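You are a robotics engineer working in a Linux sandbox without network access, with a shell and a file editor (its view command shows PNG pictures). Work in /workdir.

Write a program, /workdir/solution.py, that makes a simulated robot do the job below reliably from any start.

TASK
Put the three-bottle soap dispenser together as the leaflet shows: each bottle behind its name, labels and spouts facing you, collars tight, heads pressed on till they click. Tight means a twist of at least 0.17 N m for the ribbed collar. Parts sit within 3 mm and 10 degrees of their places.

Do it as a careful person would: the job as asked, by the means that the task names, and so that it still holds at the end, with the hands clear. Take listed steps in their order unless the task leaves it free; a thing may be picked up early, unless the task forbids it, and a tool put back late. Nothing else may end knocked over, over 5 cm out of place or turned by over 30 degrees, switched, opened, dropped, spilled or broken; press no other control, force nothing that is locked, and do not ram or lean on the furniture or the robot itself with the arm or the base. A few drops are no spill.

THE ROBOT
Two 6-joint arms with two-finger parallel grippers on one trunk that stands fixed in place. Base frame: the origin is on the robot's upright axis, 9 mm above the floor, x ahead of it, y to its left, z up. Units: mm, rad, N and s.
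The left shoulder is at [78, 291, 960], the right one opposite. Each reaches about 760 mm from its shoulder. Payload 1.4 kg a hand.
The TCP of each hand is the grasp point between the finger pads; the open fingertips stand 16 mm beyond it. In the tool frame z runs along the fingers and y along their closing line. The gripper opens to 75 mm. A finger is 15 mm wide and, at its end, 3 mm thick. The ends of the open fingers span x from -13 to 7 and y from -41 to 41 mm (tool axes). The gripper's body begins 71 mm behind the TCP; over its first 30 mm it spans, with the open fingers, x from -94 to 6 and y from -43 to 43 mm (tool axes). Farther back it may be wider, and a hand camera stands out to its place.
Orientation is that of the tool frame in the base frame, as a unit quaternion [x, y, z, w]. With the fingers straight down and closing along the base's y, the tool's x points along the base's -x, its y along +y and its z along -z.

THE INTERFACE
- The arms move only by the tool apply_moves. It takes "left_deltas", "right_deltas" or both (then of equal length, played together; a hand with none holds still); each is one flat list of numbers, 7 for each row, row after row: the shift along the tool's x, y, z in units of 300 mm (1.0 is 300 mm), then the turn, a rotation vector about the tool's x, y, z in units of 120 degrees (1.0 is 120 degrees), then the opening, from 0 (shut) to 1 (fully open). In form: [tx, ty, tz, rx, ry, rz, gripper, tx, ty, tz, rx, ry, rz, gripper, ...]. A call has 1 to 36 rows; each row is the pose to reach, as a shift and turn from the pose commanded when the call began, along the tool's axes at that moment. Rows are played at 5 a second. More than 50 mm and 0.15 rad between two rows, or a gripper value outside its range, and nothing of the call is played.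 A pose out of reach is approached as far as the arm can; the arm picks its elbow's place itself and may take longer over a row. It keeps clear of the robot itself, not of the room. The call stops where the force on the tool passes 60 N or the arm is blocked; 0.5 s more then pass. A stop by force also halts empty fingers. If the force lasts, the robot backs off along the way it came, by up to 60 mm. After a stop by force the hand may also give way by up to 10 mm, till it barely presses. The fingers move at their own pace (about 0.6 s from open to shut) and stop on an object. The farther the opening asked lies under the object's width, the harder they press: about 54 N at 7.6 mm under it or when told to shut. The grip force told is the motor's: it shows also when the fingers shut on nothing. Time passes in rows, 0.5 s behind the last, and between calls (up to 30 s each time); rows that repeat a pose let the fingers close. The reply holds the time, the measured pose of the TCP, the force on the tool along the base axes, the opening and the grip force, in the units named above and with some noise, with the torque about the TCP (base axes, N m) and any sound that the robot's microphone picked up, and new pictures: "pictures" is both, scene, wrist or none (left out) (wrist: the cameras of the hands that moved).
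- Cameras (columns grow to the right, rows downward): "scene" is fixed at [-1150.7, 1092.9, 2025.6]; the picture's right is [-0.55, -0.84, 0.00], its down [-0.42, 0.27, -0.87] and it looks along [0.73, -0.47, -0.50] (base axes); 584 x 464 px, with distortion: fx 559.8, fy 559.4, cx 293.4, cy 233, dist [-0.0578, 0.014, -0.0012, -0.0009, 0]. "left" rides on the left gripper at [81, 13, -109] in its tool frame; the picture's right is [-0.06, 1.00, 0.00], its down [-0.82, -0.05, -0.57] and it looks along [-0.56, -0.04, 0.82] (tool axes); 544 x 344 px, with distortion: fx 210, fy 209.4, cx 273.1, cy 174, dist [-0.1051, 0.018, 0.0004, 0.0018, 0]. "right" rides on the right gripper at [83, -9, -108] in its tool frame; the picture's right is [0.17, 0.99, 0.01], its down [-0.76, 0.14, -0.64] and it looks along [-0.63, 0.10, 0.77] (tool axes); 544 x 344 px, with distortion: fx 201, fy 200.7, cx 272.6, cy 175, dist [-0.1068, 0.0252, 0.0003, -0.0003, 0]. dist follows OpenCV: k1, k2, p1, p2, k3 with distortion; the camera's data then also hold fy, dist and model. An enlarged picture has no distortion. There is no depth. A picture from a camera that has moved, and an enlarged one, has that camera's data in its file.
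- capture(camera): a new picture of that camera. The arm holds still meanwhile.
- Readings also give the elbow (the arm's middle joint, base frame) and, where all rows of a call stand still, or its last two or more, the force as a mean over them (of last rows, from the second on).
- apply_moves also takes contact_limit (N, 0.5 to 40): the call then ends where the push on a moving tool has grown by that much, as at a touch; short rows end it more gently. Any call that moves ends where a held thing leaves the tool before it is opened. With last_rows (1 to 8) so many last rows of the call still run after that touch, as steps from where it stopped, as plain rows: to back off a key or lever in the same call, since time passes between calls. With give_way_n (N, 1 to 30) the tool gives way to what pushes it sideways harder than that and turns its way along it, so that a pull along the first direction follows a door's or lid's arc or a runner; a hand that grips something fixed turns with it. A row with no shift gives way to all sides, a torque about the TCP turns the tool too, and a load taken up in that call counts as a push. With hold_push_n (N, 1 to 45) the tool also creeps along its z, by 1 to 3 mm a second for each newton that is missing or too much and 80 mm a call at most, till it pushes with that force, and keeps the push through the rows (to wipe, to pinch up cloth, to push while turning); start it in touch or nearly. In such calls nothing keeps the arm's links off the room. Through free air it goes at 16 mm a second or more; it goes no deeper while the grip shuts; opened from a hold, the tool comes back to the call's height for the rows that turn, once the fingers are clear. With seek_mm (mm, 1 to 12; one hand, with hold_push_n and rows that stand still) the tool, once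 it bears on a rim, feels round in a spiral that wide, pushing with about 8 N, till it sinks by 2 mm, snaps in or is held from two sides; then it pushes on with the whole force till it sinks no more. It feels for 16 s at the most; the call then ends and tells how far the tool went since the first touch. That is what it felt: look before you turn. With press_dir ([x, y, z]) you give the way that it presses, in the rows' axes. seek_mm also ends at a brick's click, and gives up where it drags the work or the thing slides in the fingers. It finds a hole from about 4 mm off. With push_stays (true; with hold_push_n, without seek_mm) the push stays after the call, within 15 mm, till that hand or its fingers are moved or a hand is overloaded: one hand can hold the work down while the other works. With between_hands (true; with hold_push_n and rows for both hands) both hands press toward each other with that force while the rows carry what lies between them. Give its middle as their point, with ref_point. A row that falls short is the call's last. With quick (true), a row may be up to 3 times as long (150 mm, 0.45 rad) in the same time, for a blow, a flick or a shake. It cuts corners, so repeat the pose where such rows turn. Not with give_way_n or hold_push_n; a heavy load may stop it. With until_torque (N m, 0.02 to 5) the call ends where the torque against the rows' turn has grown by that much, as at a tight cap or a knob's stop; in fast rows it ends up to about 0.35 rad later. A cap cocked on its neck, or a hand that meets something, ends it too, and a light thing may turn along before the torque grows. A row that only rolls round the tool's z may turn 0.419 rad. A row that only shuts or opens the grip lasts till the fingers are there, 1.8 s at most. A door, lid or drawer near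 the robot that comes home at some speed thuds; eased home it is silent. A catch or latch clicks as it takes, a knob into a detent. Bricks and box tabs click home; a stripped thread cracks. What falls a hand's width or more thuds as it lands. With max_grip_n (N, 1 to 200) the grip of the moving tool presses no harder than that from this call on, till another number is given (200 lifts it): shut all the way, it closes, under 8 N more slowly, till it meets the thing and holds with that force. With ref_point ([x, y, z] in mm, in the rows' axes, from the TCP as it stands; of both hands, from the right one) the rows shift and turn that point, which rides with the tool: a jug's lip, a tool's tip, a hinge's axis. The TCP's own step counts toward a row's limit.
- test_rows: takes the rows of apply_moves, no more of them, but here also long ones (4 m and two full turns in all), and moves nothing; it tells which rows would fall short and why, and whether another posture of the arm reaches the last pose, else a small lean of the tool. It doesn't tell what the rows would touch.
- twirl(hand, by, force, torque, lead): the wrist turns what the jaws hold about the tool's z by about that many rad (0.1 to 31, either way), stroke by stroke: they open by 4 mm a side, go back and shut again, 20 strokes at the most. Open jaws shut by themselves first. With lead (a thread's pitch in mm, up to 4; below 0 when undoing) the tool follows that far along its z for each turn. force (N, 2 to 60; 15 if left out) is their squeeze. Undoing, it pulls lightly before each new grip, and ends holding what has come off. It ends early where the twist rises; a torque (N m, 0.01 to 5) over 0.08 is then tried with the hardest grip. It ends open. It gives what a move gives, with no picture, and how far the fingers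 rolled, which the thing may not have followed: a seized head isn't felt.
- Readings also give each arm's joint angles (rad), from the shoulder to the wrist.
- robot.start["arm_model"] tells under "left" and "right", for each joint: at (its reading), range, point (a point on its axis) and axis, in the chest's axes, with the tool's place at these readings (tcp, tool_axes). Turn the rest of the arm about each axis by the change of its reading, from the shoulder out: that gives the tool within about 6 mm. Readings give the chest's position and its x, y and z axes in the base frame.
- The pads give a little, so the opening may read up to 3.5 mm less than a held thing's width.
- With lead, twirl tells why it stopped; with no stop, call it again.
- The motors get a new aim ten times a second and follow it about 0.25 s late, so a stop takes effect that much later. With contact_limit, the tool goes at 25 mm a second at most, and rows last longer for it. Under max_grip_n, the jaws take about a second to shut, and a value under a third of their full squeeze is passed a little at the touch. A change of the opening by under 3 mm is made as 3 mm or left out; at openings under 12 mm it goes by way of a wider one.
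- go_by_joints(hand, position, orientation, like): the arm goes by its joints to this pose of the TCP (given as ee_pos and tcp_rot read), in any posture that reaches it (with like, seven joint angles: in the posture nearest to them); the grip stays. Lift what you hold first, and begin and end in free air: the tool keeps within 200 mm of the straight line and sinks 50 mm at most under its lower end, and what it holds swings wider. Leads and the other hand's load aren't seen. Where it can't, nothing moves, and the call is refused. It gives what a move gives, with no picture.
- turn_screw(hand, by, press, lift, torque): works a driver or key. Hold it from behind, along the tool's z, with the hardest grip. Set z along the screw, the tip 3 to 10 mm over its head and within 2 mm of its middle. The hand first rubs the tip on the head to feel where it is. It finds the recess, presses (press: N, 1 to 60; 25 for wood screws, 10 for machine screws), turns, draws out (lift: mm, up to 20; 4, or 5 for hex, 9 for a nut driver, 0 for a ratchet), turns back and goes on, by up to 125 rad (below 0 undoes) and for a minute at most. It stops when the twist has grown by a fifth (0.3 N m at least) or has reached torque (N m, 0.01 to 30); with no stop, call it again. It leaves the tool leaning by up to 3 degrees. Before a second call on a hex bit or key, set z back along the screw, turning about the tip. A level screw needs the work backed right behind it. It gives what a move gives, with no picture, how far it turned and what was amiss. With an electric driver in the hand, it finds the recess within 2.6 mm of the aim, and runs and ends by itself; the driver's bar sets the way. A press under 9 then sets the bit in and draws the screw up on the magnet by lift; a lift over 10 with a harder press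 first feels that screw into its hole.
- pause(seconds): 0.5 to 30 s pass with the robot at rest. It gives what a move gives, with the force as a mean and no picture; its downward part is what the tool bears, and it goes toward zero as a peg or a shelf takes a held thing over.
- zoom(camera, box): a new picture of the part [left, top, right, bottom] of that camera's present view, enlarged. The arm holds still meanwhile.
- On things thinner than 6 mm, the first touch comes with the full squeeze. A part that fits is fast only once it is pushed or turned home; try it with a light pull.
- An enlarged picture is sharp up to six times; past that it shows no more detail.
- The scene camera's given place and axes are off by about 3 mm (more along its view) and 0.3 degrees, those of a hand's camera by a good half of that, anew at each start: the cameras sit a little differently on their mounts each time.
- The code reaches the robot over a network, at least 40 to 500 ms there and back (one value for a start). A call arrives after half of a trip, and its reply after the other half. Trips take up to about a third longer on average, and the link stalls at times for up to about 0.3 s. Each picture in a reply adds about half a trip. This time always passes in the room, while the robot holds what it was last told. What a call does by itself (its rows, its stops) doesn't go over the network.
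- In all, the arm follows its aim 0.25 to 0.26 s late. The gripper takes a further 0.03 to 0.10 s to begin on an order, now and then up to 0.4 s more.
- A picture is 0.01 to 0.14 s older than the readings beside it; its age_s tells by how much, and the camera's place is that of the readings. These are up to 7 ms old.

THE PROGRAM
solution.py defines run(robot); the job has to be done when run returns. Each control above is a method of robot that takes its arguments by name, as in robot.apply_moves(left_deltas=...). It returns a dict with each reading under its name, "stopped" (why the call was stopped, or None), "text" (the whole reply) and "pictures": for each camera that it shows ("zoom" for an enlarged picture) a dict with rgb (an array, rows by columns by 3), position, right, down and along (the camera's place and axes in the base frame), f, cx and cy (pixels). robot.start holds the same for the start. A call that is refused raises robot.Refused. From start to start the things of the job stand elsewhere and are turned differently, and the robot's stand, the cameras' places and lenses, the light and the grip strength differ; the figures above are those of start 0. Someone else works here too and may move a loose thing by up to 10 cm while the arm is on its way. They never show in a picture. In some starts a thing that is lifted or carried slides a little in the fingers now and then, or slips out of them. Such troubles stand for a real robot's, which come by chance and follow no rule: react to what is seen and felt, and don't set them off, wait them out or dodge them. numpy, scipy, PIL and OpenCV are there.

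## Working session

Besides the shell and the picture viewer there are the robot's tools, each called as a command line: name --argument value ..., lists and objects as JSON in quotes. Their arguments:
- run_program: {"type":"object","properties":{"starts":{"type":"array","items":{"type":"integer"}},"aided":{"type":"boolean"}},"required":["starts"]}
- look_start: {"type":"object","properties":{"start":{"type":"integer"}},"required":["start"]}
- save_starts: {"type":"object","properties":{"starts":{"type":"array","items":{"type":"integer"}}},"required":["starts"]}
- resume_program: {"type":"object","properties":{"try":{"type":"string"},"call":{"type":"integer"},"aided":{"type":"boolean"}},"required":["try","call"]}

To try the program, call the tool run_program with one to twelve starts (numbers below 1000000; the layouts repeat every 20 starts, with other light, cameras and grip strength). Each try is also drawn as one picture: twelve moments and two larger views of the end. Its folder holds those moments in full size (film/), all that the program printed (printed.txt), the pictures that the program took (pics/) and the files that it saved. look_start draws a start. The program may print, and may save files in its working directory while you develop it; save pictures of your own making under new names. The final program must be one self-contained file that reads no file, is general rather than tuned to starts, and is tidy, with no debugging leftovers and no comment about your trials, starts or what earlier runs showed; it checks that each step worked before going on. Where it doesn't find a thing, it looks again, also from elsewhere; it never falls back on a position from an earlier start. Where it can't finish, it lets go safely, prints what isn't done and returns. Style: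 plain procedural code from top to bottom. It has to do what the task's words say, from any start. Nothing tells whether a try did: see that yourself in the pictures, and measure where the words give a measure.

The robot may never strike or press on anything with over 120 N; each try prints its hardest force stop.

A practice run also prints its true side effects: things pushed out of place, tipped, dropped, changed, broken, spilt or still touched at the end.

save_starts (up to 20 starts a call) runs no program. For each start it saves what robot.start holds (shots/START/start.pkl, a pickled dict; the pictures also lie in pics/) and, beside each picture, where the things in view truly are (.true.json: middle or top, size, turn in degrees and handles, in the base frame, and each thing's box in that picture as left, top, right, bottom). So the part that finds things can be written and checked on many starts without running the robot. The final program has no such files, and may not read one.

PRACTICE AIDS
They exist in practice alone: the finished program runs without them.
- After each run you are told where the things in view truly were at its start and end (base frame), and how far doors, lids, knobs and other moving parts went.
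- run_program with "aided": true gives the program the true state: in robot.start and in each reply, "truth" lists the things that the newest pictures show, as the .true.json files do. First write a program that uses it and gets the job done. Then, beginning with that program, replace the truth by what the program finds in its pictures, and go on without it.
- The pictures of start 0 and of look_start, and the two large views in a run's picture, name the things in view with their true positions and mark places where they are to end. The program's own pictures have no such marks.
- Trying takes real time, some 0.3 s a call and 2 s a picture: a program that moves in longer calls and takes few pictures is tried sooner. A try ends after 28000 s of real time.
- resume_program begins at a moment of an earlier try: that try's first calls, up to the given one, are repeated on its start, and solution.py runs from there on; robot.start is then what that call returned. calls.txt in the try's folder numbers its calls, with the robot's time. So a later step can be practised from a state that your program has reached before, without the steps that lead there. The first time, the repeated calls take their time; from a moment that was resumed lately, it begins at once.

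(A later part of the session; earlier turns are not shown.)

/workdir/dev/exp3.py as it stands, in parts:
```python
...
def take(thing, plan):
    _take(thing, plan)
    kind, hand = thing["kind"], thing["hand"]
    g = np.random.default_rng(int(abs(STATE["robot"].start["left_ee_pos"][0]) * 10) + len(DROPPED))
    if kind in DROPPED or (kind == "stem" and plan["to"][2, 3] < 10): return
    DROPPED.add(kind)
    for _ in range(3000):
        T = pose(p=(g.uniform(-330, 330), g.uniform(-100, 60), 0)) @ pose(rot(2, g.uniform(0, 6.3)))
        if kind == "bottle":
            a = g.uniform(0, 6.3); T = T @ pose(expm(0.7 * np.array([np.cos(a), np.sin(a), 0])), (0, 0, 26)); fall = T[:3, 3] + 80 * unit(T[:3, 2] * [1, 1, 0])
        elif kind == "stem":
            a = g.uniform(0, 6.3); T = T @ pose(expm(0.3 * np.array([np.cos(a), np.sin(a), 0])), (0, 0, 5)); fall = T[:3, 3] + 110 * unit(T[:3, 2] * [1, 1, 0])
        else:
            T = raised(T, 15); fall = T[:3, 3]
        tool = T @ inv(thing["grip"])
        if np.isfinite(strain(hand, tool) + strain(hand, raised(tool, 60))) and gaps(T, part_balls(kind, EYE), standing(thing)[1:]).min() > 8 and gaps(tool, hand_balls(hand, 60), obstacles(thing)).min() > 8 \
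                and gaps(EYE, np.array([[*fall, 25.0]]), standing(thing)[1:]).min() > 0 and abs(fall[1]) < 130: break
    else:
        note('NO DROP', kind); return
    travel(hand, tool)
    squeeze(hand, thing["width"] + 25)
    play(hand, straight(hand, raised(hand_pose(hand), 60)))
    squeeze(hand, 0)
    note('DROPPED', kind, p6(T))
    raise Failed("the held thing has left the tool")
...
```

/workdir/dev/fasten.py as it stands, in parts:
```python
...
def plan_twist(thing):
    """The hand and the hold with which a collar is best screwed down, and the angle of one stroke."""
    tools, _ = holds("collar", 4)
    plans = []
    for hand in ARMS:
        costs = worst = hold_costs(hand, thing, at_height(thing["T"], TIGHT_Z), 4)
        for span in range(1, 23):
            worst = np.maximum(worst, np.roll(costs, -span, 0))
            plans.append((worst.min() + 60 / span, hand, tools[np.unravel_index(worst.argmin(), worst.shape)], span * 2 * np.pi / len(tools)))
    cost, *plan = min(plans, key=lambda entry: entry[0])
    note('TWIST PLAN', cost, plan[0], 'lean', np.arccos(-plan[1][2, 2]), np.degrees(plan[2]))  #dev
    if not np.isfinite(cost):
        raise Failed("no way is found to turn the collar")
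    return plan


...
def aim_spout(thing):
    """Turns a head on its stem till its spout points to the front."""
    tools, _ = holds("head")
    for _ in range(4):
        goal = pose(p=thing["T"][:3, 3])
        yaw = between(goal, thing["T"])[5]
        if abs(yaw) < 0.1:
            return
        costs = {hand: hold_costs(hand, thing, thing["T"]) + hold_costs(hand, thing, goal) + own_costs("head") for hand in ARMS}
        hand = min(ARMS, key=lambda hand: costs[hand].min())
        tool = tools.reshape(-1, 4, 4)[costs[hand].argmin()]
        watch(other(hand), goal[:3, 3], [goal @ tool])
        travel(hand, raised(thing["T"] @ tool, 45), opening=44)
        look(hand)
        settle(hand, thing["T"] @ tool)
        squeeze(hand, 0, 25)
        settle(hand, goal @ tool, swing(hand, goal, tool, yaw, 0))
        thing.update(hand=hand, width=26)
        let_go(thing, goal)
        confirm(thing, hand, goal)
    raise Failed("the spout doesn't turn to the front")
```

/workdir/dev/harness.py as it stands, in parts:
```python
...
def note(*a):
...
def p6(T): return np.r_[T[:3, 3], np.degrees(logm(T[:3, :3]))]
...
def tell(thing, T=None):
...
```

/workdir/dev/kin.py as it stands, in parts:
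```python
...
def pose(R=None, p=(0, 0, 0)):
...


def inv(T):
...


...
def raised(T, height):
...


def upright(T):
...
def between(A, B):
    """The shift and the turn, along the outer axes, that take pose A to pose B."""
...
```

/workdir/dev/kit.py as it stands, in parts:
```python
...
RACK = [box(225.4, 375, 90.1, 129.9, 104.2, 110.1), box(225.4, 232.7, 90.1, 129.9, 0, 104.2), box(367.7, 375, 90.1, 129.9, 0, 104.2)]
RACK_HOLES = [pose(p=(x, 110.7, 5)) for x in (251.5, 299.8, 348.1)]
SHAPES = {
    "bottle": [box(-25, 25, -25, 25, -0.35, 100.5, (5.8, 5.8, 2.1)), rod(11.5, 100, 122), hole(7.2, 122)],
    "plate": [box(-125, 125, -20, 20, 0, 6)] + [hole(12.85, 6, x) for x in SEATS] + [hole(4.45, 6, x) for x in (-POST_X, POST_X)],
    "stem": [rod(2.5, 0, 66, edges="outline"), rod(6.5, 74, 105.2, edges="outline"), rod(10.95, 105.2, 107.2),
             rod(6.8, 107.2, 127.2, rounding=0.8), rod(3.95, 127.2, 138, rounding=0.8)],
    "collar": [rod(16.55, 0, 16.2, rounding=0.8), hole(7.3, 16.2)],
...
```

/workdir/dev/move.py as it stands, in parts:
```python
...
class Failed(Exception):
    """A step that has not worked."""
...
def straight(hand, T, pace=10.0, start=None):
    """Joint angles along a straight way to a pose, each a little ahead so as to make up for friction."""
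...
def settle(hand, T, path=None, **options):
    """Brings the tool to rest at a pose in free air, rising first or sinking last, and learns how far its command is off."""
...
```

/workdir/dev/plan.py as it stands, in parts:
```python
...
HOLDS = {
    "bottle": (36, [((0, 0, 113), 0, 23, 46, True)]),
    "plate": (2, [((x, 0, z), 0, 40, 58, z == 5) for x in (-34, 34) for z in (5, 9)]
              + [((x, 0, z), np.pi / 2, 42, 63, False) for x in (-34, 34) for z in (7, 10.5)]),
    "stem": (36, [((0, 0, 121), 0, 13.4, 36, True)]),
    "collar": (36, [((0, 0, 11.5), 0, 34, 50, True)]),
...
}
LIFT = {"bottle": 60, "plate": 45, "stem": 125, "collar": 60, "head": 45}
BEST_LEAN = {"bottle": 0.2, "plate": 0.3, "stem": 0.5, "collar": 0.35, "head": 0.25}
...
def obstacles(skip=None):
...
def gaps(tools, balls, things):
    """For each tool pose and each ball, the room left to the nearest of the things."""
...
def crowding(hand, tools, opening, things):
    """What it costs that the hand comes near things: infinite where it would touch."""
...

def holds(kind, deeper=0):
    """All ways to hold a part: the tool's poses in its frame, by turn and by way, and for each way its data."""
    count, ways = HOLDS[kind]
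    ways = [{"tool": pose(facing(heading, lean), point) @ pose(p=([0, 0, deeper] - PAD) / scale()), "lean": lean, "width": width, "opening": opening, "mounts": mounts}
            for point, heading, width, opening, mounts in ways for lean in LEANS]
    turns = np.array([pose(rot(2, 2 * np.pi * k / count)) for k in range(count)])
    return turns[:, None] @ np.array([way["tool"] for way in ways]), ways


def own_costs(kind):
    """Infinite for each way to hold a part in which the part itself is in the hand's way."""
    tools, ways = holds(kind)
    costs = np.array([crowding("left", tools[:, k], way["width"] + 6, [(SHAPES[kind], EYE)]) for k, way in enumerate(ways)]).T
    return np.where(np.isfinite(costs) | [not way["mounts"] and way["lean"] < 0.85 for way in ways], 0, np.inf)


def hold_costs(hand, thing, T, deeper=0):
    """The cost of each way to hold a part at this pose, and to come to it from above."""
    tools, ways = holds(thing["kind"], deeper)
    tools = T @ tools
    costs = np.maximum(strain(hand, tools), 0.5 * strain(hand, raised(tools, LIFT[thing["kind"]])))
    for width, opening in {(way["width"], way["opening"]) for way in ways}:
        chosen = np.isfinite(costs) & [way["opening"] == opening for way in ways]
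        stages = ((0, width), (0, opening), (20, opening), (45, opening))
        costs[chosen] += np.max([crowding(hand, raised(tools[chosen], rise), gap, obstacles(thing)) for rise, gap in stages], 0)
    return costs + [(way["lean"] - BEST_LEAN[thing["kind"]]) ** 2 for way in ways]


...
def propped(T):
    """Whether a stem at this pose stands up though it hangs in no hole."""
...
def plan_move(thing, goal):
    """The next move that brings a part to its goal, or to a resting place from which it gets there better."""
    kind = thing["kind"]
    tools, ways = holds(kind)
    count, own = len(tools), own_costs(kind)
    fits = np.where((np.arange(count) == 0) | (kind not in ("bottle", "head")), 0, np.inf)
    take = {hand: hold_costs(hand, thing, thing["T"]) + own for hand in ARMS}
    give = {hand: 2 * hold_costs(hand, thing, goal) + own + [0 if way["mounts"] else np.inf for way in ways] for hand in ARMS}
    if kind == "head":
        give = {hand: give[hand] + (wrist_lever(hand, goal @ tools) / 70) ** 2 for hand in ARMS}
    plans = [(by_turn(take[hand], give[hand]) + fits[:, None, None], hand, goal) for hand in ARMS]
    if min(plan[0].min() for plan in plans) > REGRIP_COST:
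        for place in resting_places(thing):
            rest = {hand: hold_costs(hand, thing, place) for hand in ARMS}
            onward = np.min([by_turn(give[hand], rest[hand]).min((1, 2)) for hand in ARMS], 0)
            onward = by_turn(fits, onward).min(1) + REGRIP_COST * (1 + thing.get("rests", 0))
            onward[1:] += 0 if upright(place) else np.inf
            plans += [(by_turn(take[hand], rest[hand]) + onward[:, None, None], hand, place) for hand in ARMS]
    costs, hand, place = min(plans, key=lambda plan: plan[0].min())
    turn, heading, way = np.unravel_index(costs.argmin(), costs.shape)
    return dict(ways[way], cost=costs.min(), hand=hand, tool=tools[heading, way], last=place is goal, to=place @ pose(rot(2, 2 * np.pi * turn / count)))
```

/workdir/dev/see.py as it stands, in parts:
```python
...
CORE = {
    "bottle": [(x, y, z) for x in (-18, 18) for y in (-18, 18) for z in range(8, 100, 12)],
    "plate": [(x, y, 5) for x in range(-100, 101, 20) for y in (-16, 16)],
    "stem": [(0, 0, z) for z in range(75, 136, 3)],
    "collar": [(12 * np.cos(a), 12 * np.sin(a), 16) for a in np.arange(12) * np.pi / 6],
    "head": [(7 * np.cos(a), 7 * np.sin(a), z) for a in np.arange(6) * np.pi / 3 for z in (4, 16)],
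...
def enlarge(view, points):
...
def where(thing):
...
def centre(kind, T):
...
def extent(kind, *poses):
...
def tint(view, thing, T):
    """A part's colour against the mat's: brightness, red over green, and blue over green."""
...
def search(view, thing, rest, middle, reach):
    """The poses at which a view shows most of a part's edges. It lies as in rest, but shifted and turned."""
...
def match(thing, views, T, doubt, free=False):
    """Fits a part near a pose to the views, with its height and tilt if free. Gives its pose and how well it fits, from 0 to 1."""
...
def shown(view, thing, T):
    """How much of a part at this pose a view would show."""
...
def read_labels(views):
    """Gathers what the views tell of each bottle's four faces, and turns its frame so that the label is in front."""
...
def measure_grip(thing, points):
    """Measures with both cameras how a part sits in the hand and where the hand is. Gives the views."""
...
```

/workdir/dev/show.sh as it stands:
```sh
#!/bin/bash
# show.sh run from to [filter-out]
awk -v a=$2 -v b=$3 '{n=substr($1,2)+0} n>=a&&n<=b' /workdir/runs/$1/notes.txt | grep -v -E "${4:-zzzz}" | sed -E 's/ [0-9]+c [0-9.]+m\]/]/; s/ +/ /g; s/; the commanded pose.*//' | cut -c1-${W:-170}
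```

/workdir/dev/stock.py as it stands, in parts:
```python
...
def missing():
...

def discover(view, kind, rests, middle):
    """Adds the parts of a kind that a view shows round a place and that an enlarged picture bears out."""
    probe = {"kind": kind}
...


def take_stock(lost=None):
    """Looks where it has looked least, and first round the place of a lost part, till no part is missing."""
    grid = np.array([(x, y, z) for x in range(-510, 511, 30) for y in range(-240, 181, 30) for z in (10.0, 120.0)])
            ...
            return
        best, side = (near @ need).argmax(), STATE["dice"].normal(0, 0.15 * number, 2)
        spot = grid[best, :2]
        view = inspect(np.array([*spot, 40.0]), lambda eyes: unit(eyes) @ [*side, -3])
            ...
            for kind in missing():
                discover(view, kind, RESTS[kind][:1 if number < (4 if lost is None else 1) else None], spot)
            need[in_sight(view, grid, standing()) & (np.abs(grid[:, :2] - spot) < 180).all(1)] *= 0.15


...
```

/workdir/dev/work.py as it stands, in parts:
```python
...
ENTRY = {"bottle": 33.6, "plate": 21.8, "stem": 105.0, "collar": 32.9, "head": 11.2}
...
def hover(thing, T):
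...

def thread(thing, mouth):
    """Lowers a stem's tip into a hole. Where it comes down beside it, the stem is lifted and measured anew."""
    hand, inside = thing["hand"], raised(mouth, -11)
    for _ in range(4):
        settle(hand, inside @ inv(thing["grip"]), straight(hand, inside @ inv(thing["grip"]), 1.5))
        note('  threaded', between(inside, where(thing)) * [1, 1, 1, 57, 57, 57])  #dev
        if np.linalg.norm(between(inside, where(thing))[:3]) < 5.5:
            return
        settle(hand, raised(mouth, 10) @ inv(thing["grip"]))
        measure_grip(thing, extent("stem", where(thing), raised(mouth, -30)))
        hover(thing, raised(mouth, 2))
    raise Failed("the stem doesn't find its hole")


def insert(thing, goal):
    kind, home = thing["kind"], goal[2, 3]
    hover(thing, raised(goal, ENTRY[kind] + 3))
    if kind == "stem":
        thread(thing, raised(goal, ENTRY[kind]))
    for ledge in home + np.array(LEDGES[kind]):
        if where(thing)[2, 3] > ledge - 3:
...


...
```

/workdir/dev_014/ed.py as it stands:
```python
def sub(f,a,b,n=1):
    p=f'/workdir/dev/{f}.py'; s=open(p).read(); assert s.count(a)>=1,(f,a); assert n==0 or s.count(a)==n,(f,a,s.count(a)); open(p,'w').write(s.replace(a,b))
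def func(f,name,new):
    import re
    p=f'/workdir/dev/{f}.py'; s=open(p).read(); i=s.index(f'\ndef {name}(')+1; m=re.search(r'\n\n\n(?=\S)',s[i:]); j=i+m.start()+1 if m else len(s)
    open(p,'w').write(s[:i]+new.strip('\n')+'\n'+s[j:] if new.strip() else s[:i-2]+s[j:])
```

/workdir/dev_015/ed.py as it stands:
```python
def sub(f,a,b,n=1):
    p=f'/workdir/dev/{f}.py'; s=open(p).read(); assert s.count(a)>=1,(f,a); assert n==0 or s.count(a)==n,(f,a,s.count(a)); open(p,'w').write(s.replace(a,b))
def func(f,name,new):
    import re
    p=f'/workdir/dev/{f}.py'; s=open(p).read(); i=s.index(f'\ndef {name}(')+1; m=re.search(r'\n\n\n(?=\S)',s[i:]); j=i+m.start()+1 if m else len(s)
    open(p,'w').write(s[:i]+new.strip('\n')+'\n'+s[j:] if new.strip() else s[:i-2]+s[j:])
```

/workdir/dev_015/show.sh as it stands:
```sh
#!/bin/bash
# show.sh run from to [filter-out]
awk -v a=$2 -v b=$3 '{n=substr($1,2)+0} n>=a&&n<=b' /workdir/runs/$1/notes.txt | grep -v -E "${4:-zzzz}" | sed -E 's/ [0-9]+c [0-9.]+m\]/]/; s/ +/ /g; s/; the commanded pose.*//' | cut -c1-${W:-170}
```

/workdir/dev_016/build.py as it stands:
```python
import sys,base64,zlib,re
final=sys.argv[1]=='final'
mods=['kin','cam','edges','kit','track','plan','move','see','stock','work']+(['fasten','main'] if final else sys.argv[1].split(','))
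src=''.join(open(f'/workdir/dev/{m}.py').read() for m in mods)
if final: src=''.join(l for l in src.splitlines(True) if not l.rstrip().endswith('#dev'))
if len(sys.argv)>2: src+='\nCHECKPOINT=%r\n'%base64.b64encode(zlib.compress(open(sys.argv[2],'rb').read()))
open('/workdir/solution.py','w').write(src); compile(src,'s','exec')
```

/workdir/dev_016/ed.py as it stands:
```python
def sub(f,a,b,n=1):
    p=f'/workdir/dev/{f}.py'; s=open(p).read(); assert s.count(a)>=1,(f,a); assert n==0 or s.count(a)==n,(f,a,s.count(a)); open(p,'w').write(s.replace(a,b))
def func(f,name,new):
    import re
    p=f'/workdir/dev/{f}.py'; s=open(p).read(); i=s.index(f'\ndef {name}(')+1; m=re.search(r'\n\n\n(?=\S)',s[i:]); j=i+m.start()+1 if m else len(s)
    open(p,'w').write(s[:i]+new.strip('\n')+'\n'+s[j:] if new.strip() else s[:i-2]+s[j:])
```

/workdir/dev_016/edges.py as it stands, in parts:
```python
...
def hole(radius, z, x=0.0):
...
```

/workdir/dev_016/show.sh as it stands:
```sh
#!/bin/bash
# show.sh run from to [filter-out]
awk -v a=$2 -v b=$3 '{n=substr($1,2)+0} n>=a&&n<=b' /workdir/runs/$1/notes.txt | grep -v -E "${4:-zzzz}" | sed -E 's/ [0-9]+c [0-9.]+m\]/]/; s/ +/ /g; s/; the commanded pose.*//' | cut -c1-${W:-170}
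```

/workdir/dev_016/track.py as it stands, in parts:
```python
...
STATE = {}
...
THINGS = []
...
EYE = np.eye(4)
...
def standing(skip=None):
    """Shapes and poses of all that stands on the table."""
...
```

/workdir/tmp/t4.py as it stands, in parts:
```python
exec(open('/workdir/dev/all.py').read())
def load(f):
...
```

```bash
cd /workdir && python3 - <<'E'
import sys; sys.path.insert(0,'/workdir/dev')
from ed import *
sub('plan','''LIFT = {''','''FALLEN_HOLDS = {"bottle": [((0, 0, z), 0, 50, 72, False) for z in (20, 50, 80)], "stem": [((0, 0, 82), 0, 13, 30, False)]}
LIFT = {''')
sub('plan','''def holds(kind, deeper=0):''','''def holds(thing, deeper=0):''')
sub('plan','''    count, ways = HOLDS[kind]
''','''    count, ways = HOLDS[thing["kind"]]
    ways = ways + ([] if upright(thing["T"]) else FALLEN_HOLDS.get(thing["kind"], []))
''')
func('plan','own_costs','''
def own_costs(thing):
    """Infinite for each way to hold a part in which the part itself is in the hand's way. The fingers fit into the plate's holes."""
    tools, ways = holds(thing)
    costs = np.array([crowding("left", tools[:, k], way["width"] + 6, [(SHAPES[thing["kind"]], EYE)]) for k, way in enumerate(ways)]).T
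    return np.where(np.isfinite(costs) | [thing["kind"] == "plate" and not way["mounts"] and abs(way["lean"]) < 0.85 for way in ways], 0, np.inf)
''')
sub('plan','holds(thing["kind"], deeper)','holds(thing, deeper)')
sub('plan','''    tools, ways = holds(kind)
    count, own = len(tools), own_costs(kind)''','''    tools, ways = holds(thing)
    count, own = len(tools), own_costs(thing)''')
sub('fasten','holds("collar", 4)','holds(thing, 4)')
sub('fasten','holds("head")','holds(thing)')
sub('fasten','own_costs("head")','own_costs(thing)')
E
python3 tmp/t4.py; W=200 bash dev/show.sh 018_start407 70 125 "candidate|true|lifted" | head -40
```

```text
400 [273.6 -80.5   2.7] [165.4  -42.67  11.97]
left strain 459 cost 0 inf free 0
right strain 88 cost 0 inf free 2
13 inf -1.5 13.4 True True 1.8658411502838135
410 [147.45 -88.3    2.5 ] [ 36.28 -60.33  11.77]
left strain 416 cost 0 inf free 0
right strain 40 cost 0 inf free 0
13 inf -1.5 13.4 True True 1.7318859100341797
402 [180.46 -68.59  24.83] [178.58  46.39  24.79]
left strain 58 cost 0 inf free 128
right strain 17 cost 2 2.93316296696375 free 135
5 inf -1.5 23 True True 4.497677326202393
405 [-240.2    36.42   26.12] [-261.67  -76.56   25.73]
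left strain 302 cost 16 2.823224262308865 free 34
right strain 0 cost 0 inf free 33
6 inf -1.5 23 True True 3.507610321044922
[70 208s] PLAN bottle right cost 4.16 lean 1.0 True [201.77 -73.11 25.42 -54.88 -88.03 88.04] [68. 0. 14.4 0. 0. 0. ]
[74 226s] again bottle [ 1.04 -0.58 -0.25 0. -0. -0.15] quality 0.77
[74 226s] miss [ -4.45 -4.92 -46.83 -0.09 0.45 0.1 ] True
[77 232s] again bottle [ 2.79 -0.11 -0.09 0. -0. -1.4 ] quality 0.37
[77 232s] LOST bottle [202.81 -73.69]
[77 232s] TROUBLE the bottle isn't where it was
[80 237s] CHECKPOINT STEP right bottle
[82 243s] inspect right [210. -60. 40.] [ 292.62 -209.59 287.39] True
[84 248s] inspect right [ 270. -150. 40.] [ 328.54 -251.23 316.86] True
[92 265s] inspect left [ 60. -30. 40.] [ -60.59 -151.44 287.54] True
[93 265s] PLAN bottle right cost 3.96 lean 1.0 True [204.42 -71.9 25.43 -53.78 -89.28 89.25] [68. 0. 14.4 0. 0. 0. ]
[97 283s] again bottle [-0.52 -0.79 0.04 0. 0. -0.08] quality 0.82
[97 283s] miss [ -2.69 -3.84 -46.21 -0.17 0.19 0.11] True
[98 288s] TROUBLE something holds the hand back
[101 292s] CHECKPOINT STEP right bottle
[101 292s] PLAN bottle right cost 3.97 lean 1.0 True [203.89 -72.69 25.47 -53.83 -89.23 89.19] [68. 0. 14.4 0. 0. 0. ]
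[105 301s] again bottle [ 0.77 2.71 -0.15 -0. -0. 0.87] quality 0.78
[105 301s] miss [ 0.1 0.93 -44.99 -0.06 -0.04 0.73] True
[108 306s] again bottle [ 1.22 0.67 -0.14 -0. -0. 0.03] quality 0.72
[108 306s] miss [ 0.78 -0.08 0.87 0.13 0.2 -0.02] True
[109 309s] closed 22.8 60.3 [ 1.78 0.21 0.29 0.06 -0.07 -0.02]
[116 321s] grip [-1.11 0.1 1.95 0.32 -0.39 1.48] cam [ 0.3 -1.15 -0.15 -0.26 -0.07 -0.27] [[78, 93], [132, 157], [21, 30], [111, 124]] True 22.9
[116 321s] signs [ 6 0 0 -1]
[117 326s] hover [ 4.12 -0.35 -1.49 -0.25 -0.44 -0.22]
[118 330s] hover [ 1.73 1.56 0.66 0.15 -0.06 -0.19]
[119 332s] hover [ 0.82 -1.22 -0.73 -0.34 -0.2 -0.02]
[120 335s] down 48.0 [ 0.37 -2.49 -4.63 -0.35 -0.18 0.17] [-0.3 0.4 3.1]
[121 339s] down 14.4 [ 0.6 -0.87 -1.37 -0.12 0.11 -0.04] [1. 1.6 3.7]
```

```bash
cd /workdir && python3 - <<'E'
import sys; sys.path.insert(0,'/workdir/dev')
from ed import *
sub('plan','''            onward[1:] += 0 if upright(place) else np.inf
''','''            if not upright(place):
                onward = np.r_[min(onward[0], 20), np.full(count - 1, np.inf)]
''')
func('stock','discover','''
def possible(kind, T):
    """Whether a part can be at a pose: not inside another thing, and a stem upright only where something holds it up."""
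    inside = np.vstack([CORE[kind], 0.7 * extent(kind, EYE) + 0.3 * centre(kind, EYE)])
    inside = np.c_[inside, np.zeros(len(inside))]
    if kind == "stem" and upright(T) and gaps(T, inside[inside[:, 2] > 45], standing()[1:]).min() > 15:
        return False
    return gaps(T, inside, [entry for entry in standing()[1:] if entry[0] is not RACK or kind != "stem"]).min() > 0


def discover(view, kind, rests, middle):
    """Adds the parts of a kind that a view shows round a place and that an enlarged picture bears out."""
    probe = {"kind": kind}
    guesses = [match(probe, [view], T, 4) for rest in rests for T in search(view, probe, rest, middle, (200, 200))]
    guesses = [(T, quality) for T, quality in guesses if quality > 0.35 and possible(kind, T)]
    for T, quality in sorted(guesses, key=lambda guess: -guess[1])[:8]:
        if kind in missing() and possible(kind, T) and shown(view, probe, T) > (0.35 if kind == "stem" else 0.7):
            views = [view, enlarge(view, extent(kind, T))]
            T, close = match(probe, views, T, 2)
            note('  candidate', kind, p6(T), 'quality %.2f %.2f' % (quality, close), tint(views[0], probe, T))  #dev
            if close > (0.62 if kind in ("bottle", "plate") else 0.5):
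                THINGS.append({"kind": kind, "T": T, "tint": tint(view, probe, T)})
                read_labels(views[1:])
                tell(THINGS[-1])  #dev
''')
func('work','thread','''
def thread(thing, mouth):
    """Lowers a stem's tip into a hole. Where it comes down beside it, the stem is lifted and measured anew."""
    hand = thing["hand"]
    for attempt in range(6):
        aim = pose(p=(*STATE["dice"].normal(0, 0.6 * attempt, 2), 0)) @ mouth
        hover(thing, raised(aim, 3))
        tool = raised(aim, -11) @ inv(thing["grip"])
        settle(hand, tool, straight(hand, tool, 1.5))
        note('  threaded', between(raised(mouth, -11), where(thing)) * [1, 1, 1, 57, 57, 57])  #dev
        if np.linalg.norm(between(raised(mouth, -11), where(thing))[:3]) < 6:
            return
        settle(hand, raised(mouth, 10) @ inv(thing["grip"]))
        measure_grip(thing, extent("stem", where(thing), raised(mouth, -30)))
    raise Failed("the stem doesn't find its hole")
''')
sub('work','''    hover(thing, raised(goal, ENTRY[kind] + 3))
    if kind == "stem":
        thread(thing, raised(goal, ENTRY[kind]))
''','''    if kind == "stem":
        thread(thing, raised(goal, ENTRY[kind]))
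    else:
        hover(thing, raised(goal, ENTRY[kind] + 3))
''')
E
grep -h threaded runs/018_*/notes.txt | sed -E 's/.*threaded \[ *//; s/ +/ /g' | awk '{printf "%.1f/%.1f ", sqrt($1*$1+$2*$2),$3}'; echo; for s in runs/018_*; do echo -n "${s: -3}: "; grep -m1 " tags " $s/notes.txt | cut -c1-12; done | tr '\n' ' ';  for s in runs/016_*; do echo -n "${s: -3}: "; grep -m1 " tags " $s/notes.txt | cut -c1-12; done | tr '\n' ' '; W=190 bash dev/show.sh 018_start410 10 125 "true|stem" | grep -E "candidate|inspect|TROUB" | head -70
```

```text
0.4/-2.6 1.4/-1.8 2.0/1.3 3.1/-1.9 1.2/-0.1 0.4/-0.9 2.0/-1.2 0.1/0.0 0.1/-0.1 1.8/-0.1 1.5/0.8 0.9/-0.6 2.0/-1.3 2.0/-0.2 
400: [29 50s 19c  402: [73 128s 62c 403: [36 118s 72c 405: [58 114s 24c 407: [40 124s 74c 410: [111 332s 16 414: [39 113s 70c 419: [40 145s 95c 300: [30 50s 29c  307: [33 85s 37c  308: [36 89s 38c  309: [33 86s 37c  311: [34 78s 39c  312: [59 143s 65c 313: [27 45s 21c  314: [34 79s 37c  315: [47 104s 54c 316: [36 68s 36c  317: [35 83s 29c  318: [33 68s 36c  [12 9s] candidate collar [230.76 -15.18 0.13 -0.01 -0. 0. ] quality 0.75 0.86 [0.6 0.06 0.04]
[13 9s] candidate collar [285.85 3.2 0. -0.01 -0. 0. ] quality 0.75 0.77 [0.58 0.06 0.04]
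[14 9s] candidate collar [351.48 -25.19 0.05 -0. -0. -0. ] quality 0.70 0.80 [0.58 0.06 0.04]
[15 9s] candidate head [ 238.77 -119.58 -0.01 0.01 -0.02 141.15] quality 0.69 0.82 [-0.53 0.11 0.03]
[17 27s] inspect left [-270. 0. 40.] [-247.19 -173.7 288.18] True
[18 27s] candidate bottle [-275.07 -50. 1. -0.01 0.04 57.69] quality 0.87 0.90 [ 0.47 0.13 -0.03]
[19 27s] candidate bottle [-379.89 -76.38 0.45 0.01 -0.03 27.77] quality 0.83 0.89 [ 0.08 -0.11 -0.17]
[20 27s] candidate plate [-293.93 119.54 13.12 0.05 0.01 6.38] quality 0.75 0.91 [ 0.57 -0.13 0.22]
[22 39s] inspect left [-300. -120. 40.] [-256.51 -227.31 314.64] True
[23 39s] candidate bottle [-178.43 -88.26 -0.07 0.11 0.04 89.5 ] quality 0.89 0.92 [-0.36 0.44 -0.36]
[25 48s] inspect right [ 360. -120. 40.] [ 335.67 -204.77 326.76] True
[26 48s] candidate head [394.22 -89.52 0.03 0.01 -0. -15.36] quality 0.69 0.80 [-0.31 0.11 0. ]
[28 55s] inspect left [-360. 120. 40.] [-249.39 -144.97 320.27] True
[29 55s] candidate head [-180.71 296.35 -0.33 -0. 0. -169.81] quality 0.39 0.38 [-0.13 0.23 -0.09]
[31 62s] inspect left [-180. 120. 40.] [-142.18 -164.61 318.05] True
[32 62s] candidate head [-195.64 295.83 -0.05 0. 0. -34.76] quality 0.44 0.30 [-0.1 0.19 -0.07]
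[33 62s] candidate head [-192.99 277.11 0.16 -0. 0. 76.98] quality 0.43 0.41 [-0.04 0.16 -0.05]
[34 62s] candidate head [-140.39 287.94 -0.16 0. 0. 162.08] quality 0.41 0.38 [ 0.01 0.08 -0.07]
[35 62s] candidate head [-166.41 293.55 0.05 0. -0. -75.07] quality 0.39 0.43 [ 0.16 0.14 -0.02]
[36 62s] candidate head [-336.16 83.88 -0.08 -0. 0. 101.18] quality 0.37 0.28 [-0.44 0.1 -0.07]
[37 62s] candidate head [-221.39 92.8 0.06 0. 0. 100.73] quality 0.36 0.23 [-0.3 0.01 -0.06]
[38 62s] candidate head [-235.18 92.1 0.15 0. -0. -93.92] quality 0.36 0.28 [-0.46 0.05 -0.13]
[40 76s] inspect right [270. 120. 40.] [470.28 -32.33 285.18] True
[42 86s] inspect left [ 0. -120. 40.] [ -0.43 -118.89 339. ] True
[43 86s] candidate head [ 47.43 -159. -0.03 -0. -0. -90.79] quality 0.47 0.36 [-0.15 0.17 -0.01]
[44 86s] candidate head [ 71.35 -220.07 0.04 -0. 0. -97.5 ] quality 0.44 0.36 [-1.09 0.17 0. ]
[45 86s] candidate head [167.86 73.84 -0.03 -0. 0. -20.1 ] quality 0.38 0.21 [-0.17 0. -0. ]
[46 86s] candidate head [ -55.74 -158.69 0.02 0. 0. 90.66] quality 0.35 0.25 [0.06 0.2 0.01]
[47 86s] candidate head [ -30.29 -158.6 -0.03 0. 0. 90.2 ] quality 0.35 0.32 [0.1 0.08 0.01]
[49 100s] inspect left [-390. -60. 40.] [-252.65 -162.37 289.64] True
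[50 100s] candidate head [-391.47 78.82 0.04 -0. -0. 97.6 ] quality 0.38 0.32 [-0.57 0.01 0.03]
[52 109s] inspect left [-270. 120. 40.] [-271.24 -167.7 318.49] True
[53 109s] candidate head [-150.29 298.67 -0.01 0. -0. -47.68] quality 0.43 0.27 [ 0.18 0.13 -0.04]
[54 109s] candidate head [-129.19 288.01 -0.16 -0. 0. -172.2 ] quality 0.43 0.36 [-0.02 0.08 -0.07]
[55 109s] candidate head [-178.04 300.13 -0.31 0. -0. 173.71] quality 0.39 0.43 [-0.13 0.21 -0.09]
[56 109s] candidate head [-213.15 208.54 0.08 0. 0. 79.83] quality 0.37 0.26 [ 0.3 0.12 -0.01]
[58 119s] inspect right [360. -90. 40.] [ 378.54 -232.56 301.75] True
[60 126s] inspect right [60. 90. 40.] [ 282.82 -130.45 288.01] True
[61 126s] candidate head [-138.21 256.08 -0.4 0. 0. -82.63] quality 0.53 0.37 [ 0.23 0.11 -0.03]
[62 126s] candidate head [-23.4 264.13 -0.02 0. 0. -79.82] quality 0.37 0.28 [ 0.19 0.11 -0.04]
[63 126s] candidate head [180.57 263.4 0.19 -0. -0. -83.2 ] quality 0.37 0.32 [ 0.17 0.18 -0.11]
[65 136s] inspect left [-210. -120. 40.] [-303.61 -189.2 315.91] True
[66 136s] candidate head [-195.91 -219.8 -0.04 0. -0. -25.38] quality 0.39 0.37 [-0.89 0.13 -0.02]
[68 144s] inspect right [450. 120. 40.] [585.12 -16.76 270.14] True
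[69 144s] candidate head [548.32 113.43 -0.06 0. 0. 0.57] quality 0.43 0.36 [-0.34 0.14 0.04]
[70 144s] candidate head [549.71 194.61 -0.06 -0. -0. -5.21] quality 0.41 0.35 [-0.81 0.16 0. ]
[71 144s] candidate head [556.52 134.83 -0.11 0. 0. 0.48] quality 0.39 0.45 [-0.48 0.16 -0.01]
[78 174s] inspect right [ 330. -120. 40.] [ 373.79 -195.97 326.96] True
[81 174s] candidate head [317.39 -95.31 -0.03 0. 0. 2.18] quality 0.69 0.81 [-0.52 0.11 0. ]
[83 183s] inspect right [300. -30. 40.] [ 371.79 -155.46 303.76] True
[87 212s] inspect right [ 420. -180. 40.] [ 426.49 -238.58 332.92] True
[93 241s] inspect right [ 90. -120. 40.] [ 212.44 -237.1 286.35] True
[103 274s] inspect left [-300. -30. 40.] [-215.24 -177.24 287.54] True
[106 300s] inspect right [330. 60. 40.] [ 302.32 -132.52 269.67] True
[110 332s] inspect left [ 0. -30. 30.] [ -50.19 -217.12 257.75] True
[113 338s] inspect left [-379.92 -76.4 70.45] [-452.53 -255.15 298.36] True
[116 346s] inspect left [-377.95 -74.59 70.73] [-199.37 -147.27 300.48] True
```

```bash
cd /workdir && for s in 402 403 407 414 419; do echo == $s; n=$(grep -m1 " tags " runs/018_start$s/notes.txt | sed -E 's/\[([0-9]+).*/\1/'); W=110 bash dev/show.sh 018_start$s 0 $n "true|tags" | awk '/inspect/{print $1,$2,$3,$4,$5,$6,$7,$8} /candidate/{for(i=1;i<=NF;i++) if($i=="quality") {if($(i+2)>0.47) printf "   %s %s %s %s q %s %s\n",$4,$5,$6,$7,$(i+1),$(i+2)}}' | tr '\n' ';'; echo; done
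```

```text
== 402
[6 7s] inspect right [270. 0. 40.] [;   stem [299.79 112.28 5.05 q 0.65 0.77;   stem [347.84 112.36 4.93 q 0.60 0.76;   stem [251.46 112.2 5.27 q 0.57 0.71;   collar [236.6 -13.76 0.08 q 0.58 0.65;   collar [278.22 7.17 0.11 q 0.57 0.67;   collar [354.65 -15.7 -0.07 q 0.55 0.64;[14 19s] inspect left [-270. 0. 40.] [-291.15;   bottle [-206.76 -54.04 -0.06 q 0.64 0.56;   plate [-289.46 110.61 13.29 q 0.69 0.60;[22 30s] inspect left [-330. -120. 40.] [-298.13;   bottle [-205.48 -49.25 -0.01 q 0.73 0.74;   bottle [-294.72 -83.23 -1.19 q 0.67 0.71;[27 40s] inspect right [ 330. -120. 40.];   head [ 227.82 -105.76 q 0.72 0.81;   head [ 315.73 -123.79 q 0.69 0.83;   head [ 395.23 -96.54 q 0.62 0.79;[32 50s] inspect left [-360. 120. 40.] [-266.79;   plate [-288.91 109.99 12.25 q 0.85 0.84;[39 64s] inspect right [330. 120. 40.] [;   bottle [243.39 155.31 24.71 q 0.54 0.48;   bottle [ 277.17 106.04 q 0.46 0.50;[44 72s] inspect left [-120. 0. 40.] [;[48 81s] inspect left [-120. -150. 40.] [;[55 94s] inspect right [ 120. -150. 40.];[58 102s] inspect right [90. 90. 40.] [;   bottle [236.23 219.77 24.83 q 0.52 0.49;   bottle [136.35 185.67 25.34 q 0.43 0.56;[65 112s] inspect right [390. -90. 40.] [;[69 119s] inspect left [-390. -120. 40.] [-302.59;   bottle [-388.89 -55.57 -0.54 q 0.77 0.90;[72 128s] inspect left [ 0. -30. 30.];
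== 403
[6 9s] inspect right [270. 0. 40.] [;   stem [299.44 111.84 5.28 q 0.73 0.79;   stem [251.04 112.01 5.3 q 0.63 0.79;   collar [369.43 6.78 -0.06 q 0.77 0.83;   collar [320.16 1.18 -0.05 q 0.77 0.80;   collar [214.06 -28.85 0. q 0.72 0.72;[14 25s] inspect left [-270. 0. 40.] [-272.89;   bottle [-192.06 -69.39 0.34 q 0.86 0.90;   bottle [-274.65 -50.28 0.1 q 0.80 0.86;   plate [-292.92 110.73 12.98 q 0.74 0.88;[20 38s] inspect left [-300. -120. 40.] [-261.73;   bottle [-390.03 -73.87 0.96 q 0.91 0.94;[23 46s] inspect right [ 330. -120. 40.];   head [ 212.11 -111.67 q 0.74 0.85;   head [ 302.98 -109.73 q 0.71 0.81;   head [ 365.58 -100.22 q 0.63 0.81;[28 55s] inspect left [-300. 90. 40.] [-225.49;[32 86s] inspect right [330. 120. 40.] [;   stem [346.94 111.42 5.23 q 0.55 0.73;[35 118s] inspect left [ 0. -30. 30.];
== 407
[6 8s] inspect right [270. 0. 40.] [;   stem [299.37 112.49 5.41 q 0.61 0.78;   stem [250.98 112.82 5.38 q 0.54 0.73;   collar [233.73 -25.46 -0.01 q 0.53 0.72;   collar [360.46 6.97 -0.14 q 0.47 0.75;   collar [286.6 -22.92 -0.09 q 0.46 0.68;   head [ 309.96 -87.03 q 0.57 0.80;[14 23s] inspect left [-270. 0. 40.] [-268.31;   bottle [-292.65 -87. 0.54 q 0.87 0.93;   bottle [-400.76 -79.66 0.58 q 0.87 0.89;   bottle [-183.45 -59.13 0.37 q 0.78 0.89;   plate [-294.43 113.41 13.01 q 0.78 0.92;[20 36s] inspect left [-330. -120. 40.] [-287.23;[22 44s] inspect right [ 360. -120. 40.];   head [382.75 -81.8 0.17 q 0.51 0.70;   head [ 240.58 -128.32 q 0.46 0.78;[26 52s] inspect left [-330. 120. 40.] [-231.22;[35 86s] inspect right [300. 120. 40.] [;   stem [347.12 112.08 5.14 q 0.65 0.77;[39 124s] inspect left [ 0. -30. 30.];
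== 414
[6 8s] inspect right [270. 0. 40.] [;   stem [251.49 112.58 5.12 q 0.67 0.76;   stem [299.95 112.39 5.12 q 0.65 0.76;   collar [323.45 -7.26 -0.03 q 0.60 0.66;   collar [213.29 -1.67 0.06 q 0.60 0.70;   collar [387.74 -30.96 -0. q 0.53 0.66;[14 22s] inspect left [-270. 0. 40.] [-286.52;   bottle [-300.28 -57.93 -0.86 q 0.78 0.82;   bottle [-378.63 -53.21 -0.62 q 0.75 0.80;   bottle [-221.17 -65.51 -0.58 q 0.72 0.75;   plate [-286.52 112.62 13.62 q 0.76 0.92;[21 35s] inspect right [ 330. -120. 40.];   head [ 322.37 -97.09 q 0.66 0.81;   head [232.75 -78.95 0.14 q 0.65 0.77;   head [ 391.39 -117.22 q 0.47 0.76;[26 44s] inspect left [-330. -90. 40.] [-374.06;[28 50s] inspect left [-330. 120. 40.] [-256.61;[35 83s] inspect right [330. 120. 40.] [;   stem [348.13 104.3 4.28 q 0.64 0.72;[38 113s] inspect left [ 0. -30. 30.];
== 419
[6 8s] inspect right [270. 0. 40.] [;   stem [347.75 112.49 4.93 q 0.57 0.78;   stem [251.21 112.16 5.33 q 0.51 0.73;   collar [244.6 -9.1 -0.06 q 0.68 0.80;   collar [350.5 2.25 0.02 q 0.57 0.76;   collar [297.67 -41.4 -0.11 q 0.53 0.79;   head [233.04 -96.89 0.13 q 0.69 0.78;[16 25s] inspect left [-270. 0. 40.] [-290.65;   bottle [-276.93 -66.22 0.57 q 0.69 0.83;   bottle [-198.61 -70.97 -0.54 q 0.64 0.81;   plate [-292.59 120.06 13.51 q 0.75 0.88;[21 38s] inspect left [-330. -120. 40.] [-299.43;   bottle [-351.15 -93.51 0.13 q 0.79 0.85;[25 47s] inspect right [ 360. -120. 40.];   head [363.46 -92.57 0.12 q 0.69 0.82;   head [ 299.67 -127.38 q 0.68 0.81;[29 56s] inspect left [-330. 120. 40.] [-235.18;[31 86s] inspect left [-180. -60. 40.] [-161.62;[36 114s] inspect right [270. 120. 40.] [437.93;   stem [298.62 111.07 5.18 q 0.65 0.76;[39 145s] inspect left [ 0. -30. 30.];
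```

```bash
cd /workdir && python3 - <<'E'
import sys; sys.path.insert(0,'/workdir/dev')
from ed import *
func('stock','possible','''
def possible(kind, T):
    """Whether a part can be at a pose: not inside another thing, and a stem upright only if it leans on something or hangs straight."""
    inside = np.vstack([CORE[kind], 0.7 * extent(kind, EYE) + 0.3 * centre(kind, EYE)])
    inside = np.c_[inside, np.zeros(len(inside))]
    if kind == "stem" and upright(T):
        steady = gaps(T, inside[inside[:, 2] > 45], standing()[1:]).min() < 15 if propped(T) else T[2, 2] > np.cos(0.04)
        if not steady:
            return False
    return gaps(T, inside, [entry for entry in obstacles() if entry[0] is not RACK or kind != "stem"]).min() > 0
''')
sub('stock','''    guesses = [match(probe, [view], T, 4) for rest in rests for T in search(view, probe, rest, middle, (200, 200))]
    guesses = [(T, quality) for T, quality in guesses if quality > 0.35 and possible(kind, T)]
''','''    poses = [T for rest in rests for T in search(view, probe, rest, middle, (200, 200))] + RACK_HOLES * (kind == "stem")
    guesses = [match(probe, [view], T, 4) for T in poses]
    guesses = [(T, quality) for T, quality in guesses if quality > 0.35 and possible(kind, T)]
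''')
sub('stock','''number < (4 if lost is None else 1)''','''number < (7 if lost is None else 1)''')
sub('stock','''    """Looks where it has looked least, and first round the place of a lost part, till no part is missing."""''','''    """Looks where it has looked least, and first where a missing part was lost or has its fellows, till no part is missing."""''')
sub('stock','''        best, side = (near @ need).argmax(), STATE["dice"].normal(0, 0.15 * number, 2)
''','''        fellows = [thing["T"][:2, 3] for thing in THINGS if thing["kind"] in missing() and "seat" not in thing]
        hope = 1 + sum(2 * np.exp(-np.sum((grid[:, :2] - place) ** 2, 1) / 150 ** 2) for place in fellows)
        best, side = (near @ (need * hope)).argmax(), STATE["dice"].normal(0, 0.15 * number, 2)
''')
E
python3 dev/build.py fasten,harness,main && python3 dev/lint.py; timeout 560 python3 dev/dry.py 0 > tmp/dry.txt 2>&1; grep -E "TROUBLE|Error|Trace|inspect|Not done|together" tmp/dry.txt | cut -c1-150; python3 tmp/t4.py | grep -v strain
```

```text
undefined CHECKPOINT in restore
unused: ['run']
1888 lines, longest 239
[6 5s 4c 0.1m] inspect right [270.   0.  40.] [ 348.87 -150.78  298.52] True
[14 9s 12c 0.2m] inspect left [-270.    0.   40.] [-247.42 -167.51  291.58] True
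[20 13s 18c 0.3m] inspect left [-240. -120.   40.] [-195.35 -228.25  316.05] True
[23 18s 21c 0.3m] inspect right [360. -90.  40.] [ 329.5  -203.17  316.34] True
[27 22s 25c 0.4m] inspect right [270. 120.  40.] [407.29 -58.33 308.65] True
[30 26s 27c 0.4m] inspect left [-270.   60.   40.] [-196.2  -118.31  270.05] True
[33 30s 29c 0.5m] inspect left [-270.  -60.   40.] [-113.59 -125.3   287.38] True
[35 35s 30c 0.5m] inspect left [-360.  120.   40.] [-185.22 -107.12  318.87] True
[39 42s 35c 0.6m] inspect left [-30. -60.  40.] [-29.67 -60.4  339.92] True
[41 48s 38c 0.6m] inspect left [-270.  -30.   40.] [-291.97 -197.32  287.6 ] True
[44 52s 42c 0.7m] inspect left [-240.   90.   40.] [-211.7  -123.16  249.3 ] True
[46 56s 45c 0.7m] inspect right [ 210. -150.   40.] [ 302.75 -221.17  316.03] True
[48 61s 49c 0.8m] inspect left [-450. -150.   40.] [-487.35 -288.62  303.48] True
[52 67s 53c 0.8m] inspect left [  0. 120.  40.] [   0.12 -131.22  285.08] True
[52 67s 56c 0.9m] TROUBLE a bottle isn't found
[54 71s 56c 0.9m] inspect left [-270.  -60.   40.] [-232.57 -198.86  303.17] True
[57 75s 58c 0.9m] inspect right [270.   0.  40.] [ 354.63 -146.64  287.87] True
[59 79s 59c 0.9m] inspect left [-270.   60.   40.] [-240.61 -163.27  307.77] True
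[62 82s 60c 1.0m] inspect left [-240.  -60.   40.] [-221.31 -202.82  303.29] True
[65 86s 61c 1.0m] inspect right [ 360. -120.   40.] [ 422.67 -183.16  326.63] True
[67 90s 62c 1.0m] inspect left [-300.   90.   40.] [-299.87 -160.71  283.98] True
[69 94s 63c 1.0m] inspect right [270. 120.  40.] [395.63 -96.79 284.23] True
[71 98s 64c 1.0m] inspect left [-240.  -60.   40.] [-312.07 -184.86  303.2 ] True
[74 102s 68c 1.1m] inspect left [  0. -60.  40.] [-114.27 -147.81  303.59] True
[76 107s 71c 1.1m] inspect left [-300.  120.   40.] [-360.51 -106.5   227.09] True
[78 112s 75c 1.2m] inspect left [-420. -150.   40.] [-504.83 -296.71  287.4 ] True
[82 117s 78c 1.3m] inspect left [-180.   90.   40.] [-179.81   89.29  341.92] True
[86 121s 82c 1.3m] inspect right [210. -90.  40.] [ 265.02 -222.85  303.3 ] True
[89 133s 85c 1.4m] inspect right [ 60. 120.  40.] [308.59 -70.04 289.08] True
[89 133s 88c 1.4m] TROUBLE a bottle isn't found
[91 137s 89c 1.4m] inspect left [-270.  -60.   40.] [-232.52 -199.06  303.34] True
[94 141s 90c 1.4m] inspect right [270.   0.  40.] [ 373.11 -134.98  287.6 ] True
[96 145s 91c 1.5m] inspect left [-270.   60.   40.] [-225.97 -103.59  288.18] True
[99 149s 93c 1.5m] inspect left [-240.  -90.   40.] [-298.64 -191.38  316.08] True
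[102 154s 94c 1.5m] inspect right [390. -90.  40.] [ 378.18 -178.38  326.81] True
[104 158s 95c 1.5m] inspect left [-330.  120.   40.] [-362.67 -128.45  284.12] True
[106 162s 96c 1.5m] inspect right [270. 120.  40.] [382.88 -74.63 307.99] True
[108 166s 97c 1.6m] inspect left [-180.  -30.   40.] [-180.25 -174.25  303.2 ] True
[111 178s 101c 1.6m] inspect right [  90. -120.   40.] [  89.98 -119.47  339.73] True
[113 183s 104c 1.7m] inspect left [-240.   90.   40.] [-391.7   -62.15  249.6 ] True
[115 189s 107c 1.7m] inspect left [-420. -150.   40.] [-332.43 -264.    302.9 ] True
[121 203s 111c 1.8m] inspect left [30. 60. 40.] [   2.06 -153.71  249.95] True
[123 209s 115c 1.8m] inspect left [-240.  -60.   40.] [-240.14  -60.26  340.16] True
[125 216s 118c 1.9m] inspect left [-330.  120.   40.] [-152.19  -57.    284.19] True
[128 221s 122c 2.0m] inspect left [  0. -30.  30.] [ -50.37 -217.21  259.51] True
[131 226s 123c 2.0m] inspect left [-200.13  -70.22   70.47] [ -8.49 -95.34 299.78] True
[201 340s 140c 2.3m] inspect left [-390.27  -69.48   70.04] [-472.71 -267.64  279.42] True
[305 508s 158c 2.6m] TROUBLE the stem doesn't go home
[398 680s 171c 2.8m] TROUBLE the stem doesn't go home
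[487 855s 183c 3.0m] inspect right [300.  90.  40.] [ 386.18 -118.18  307.71] True
The dispenser is put together.
400 [273.6 -80.5   2.7] [165.4  -42.67  11.97]
13 inf -1.5 13.4 True True 2.0638136863708496
410 [147.45 -88.3    2.5 ] [ 36.28 -60.33  11.77]
13 inf -1.5 13.4 True True 1.8957440853118896
402 [180.46 -68.59  24.83] [178.58  46.39  24.79]
5 inf -1.5 23 True True 4.994678020477295
405 [-240.2    36.42   26.12] [-261.67  -76.56   25.73]
6 26.20793425050018 -1.2 50 False False 3.959719657897949
```

```bash
cd /workdir && grep -E "candidate bottle" tmp/dry.txt | sed -E 's/ +/ /g' | cut -c1-150 | awk 'NR<=14 || NR>=40'
```

```text
[15 9s 13c 0.2m] candidate bottle [-200.22 -70.27 0.47 -0.01 0.08 49.46] quality 0.66 0.67 [-0.04 -0.15 -0.24]
[16 9s 13c 0.2m] candidate bottle [-289.81 -70.51 0.6 -0.09 -0.02 7.16] quality 0.63 0.63 [ 0.35 0.12 -0.05]
[17 9s 13c 0.2m] candidate bottle [-390.04 -70. 0.04 0.01 -0.01 10.39] quality 0.62 0.43 [-0.48 0.42 -0.46]
[21 13s 19c 0.3m] candidate bottle [-391.59 -71.99 -0.08 0. 0.01 12.75] quality 0.53 0.41 [-0.48 0.42 -0.46]
[31 26s 28c 0.4m] candidate bottle [-390.67 -70.13 -0.34 0.01 0. 25.13] quality 0.61 0.61 [-0.63 0.43 -0.43]
[36 35s 34c 0.5m] candidate bottle [-390.38 -70.13 -0.26 0.03 0. 22.26] quality 0.62 0.60 [-0.63 0.43 -0.43]
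[37 35s 34c 0.5m] candidate bottle [-357.46 -77.14 24.99 68.53 -70.44 -70.44] quality 0.38 0.37 [-0.5 0.43 -0.47]
[42 48s 41c 0.7m] candidate bottle [-390.09 -69.94 -0.06 0. 0. 10.29] quality 0.64 0.60 [-0.48 0.42 -0.46]
[49 61s 52c 0.8m] candidate bottle [-390.23 -70.55 0.26 -0.04 0.03 12.81] quality 0.53 0.48 [-0.5 0.42 -0.47]
[50 61s 52c 0.8m] candidate bottle [-351.25 -40.34 25.05 6.95 -123.97 -123.97] quality 0.36 0.23 [-0.32 0.33 -0.46]
[55 71s 57c 0.9m] candidate bottle [-389.94 -69.95 0.06 0.04 -0.04 3.85] quality 0.61 0.45 [-0.48 0.42 -0.46]
[60 79s 59c 1.0m] candidate bottle [-390.07 -70.04 -0.01 0.01 -0.01 9.82] quality 0.55 0.47 [-0.48 0.42 -0.46]
[63 82s 61c 1.0m] candidate bottle [-390.25 -69.9 -0.12 0.01 -0.01 9.42] quality 0.61 0.45 [-0.48 0.42 -0.46]
[72 98s 67c 1.1m] candidate bottle [-389.99 -70.14 0.18 -0.02 -0. 12.31] quality 0.67 0.62 [-0.48 0.42 -0.46]
```

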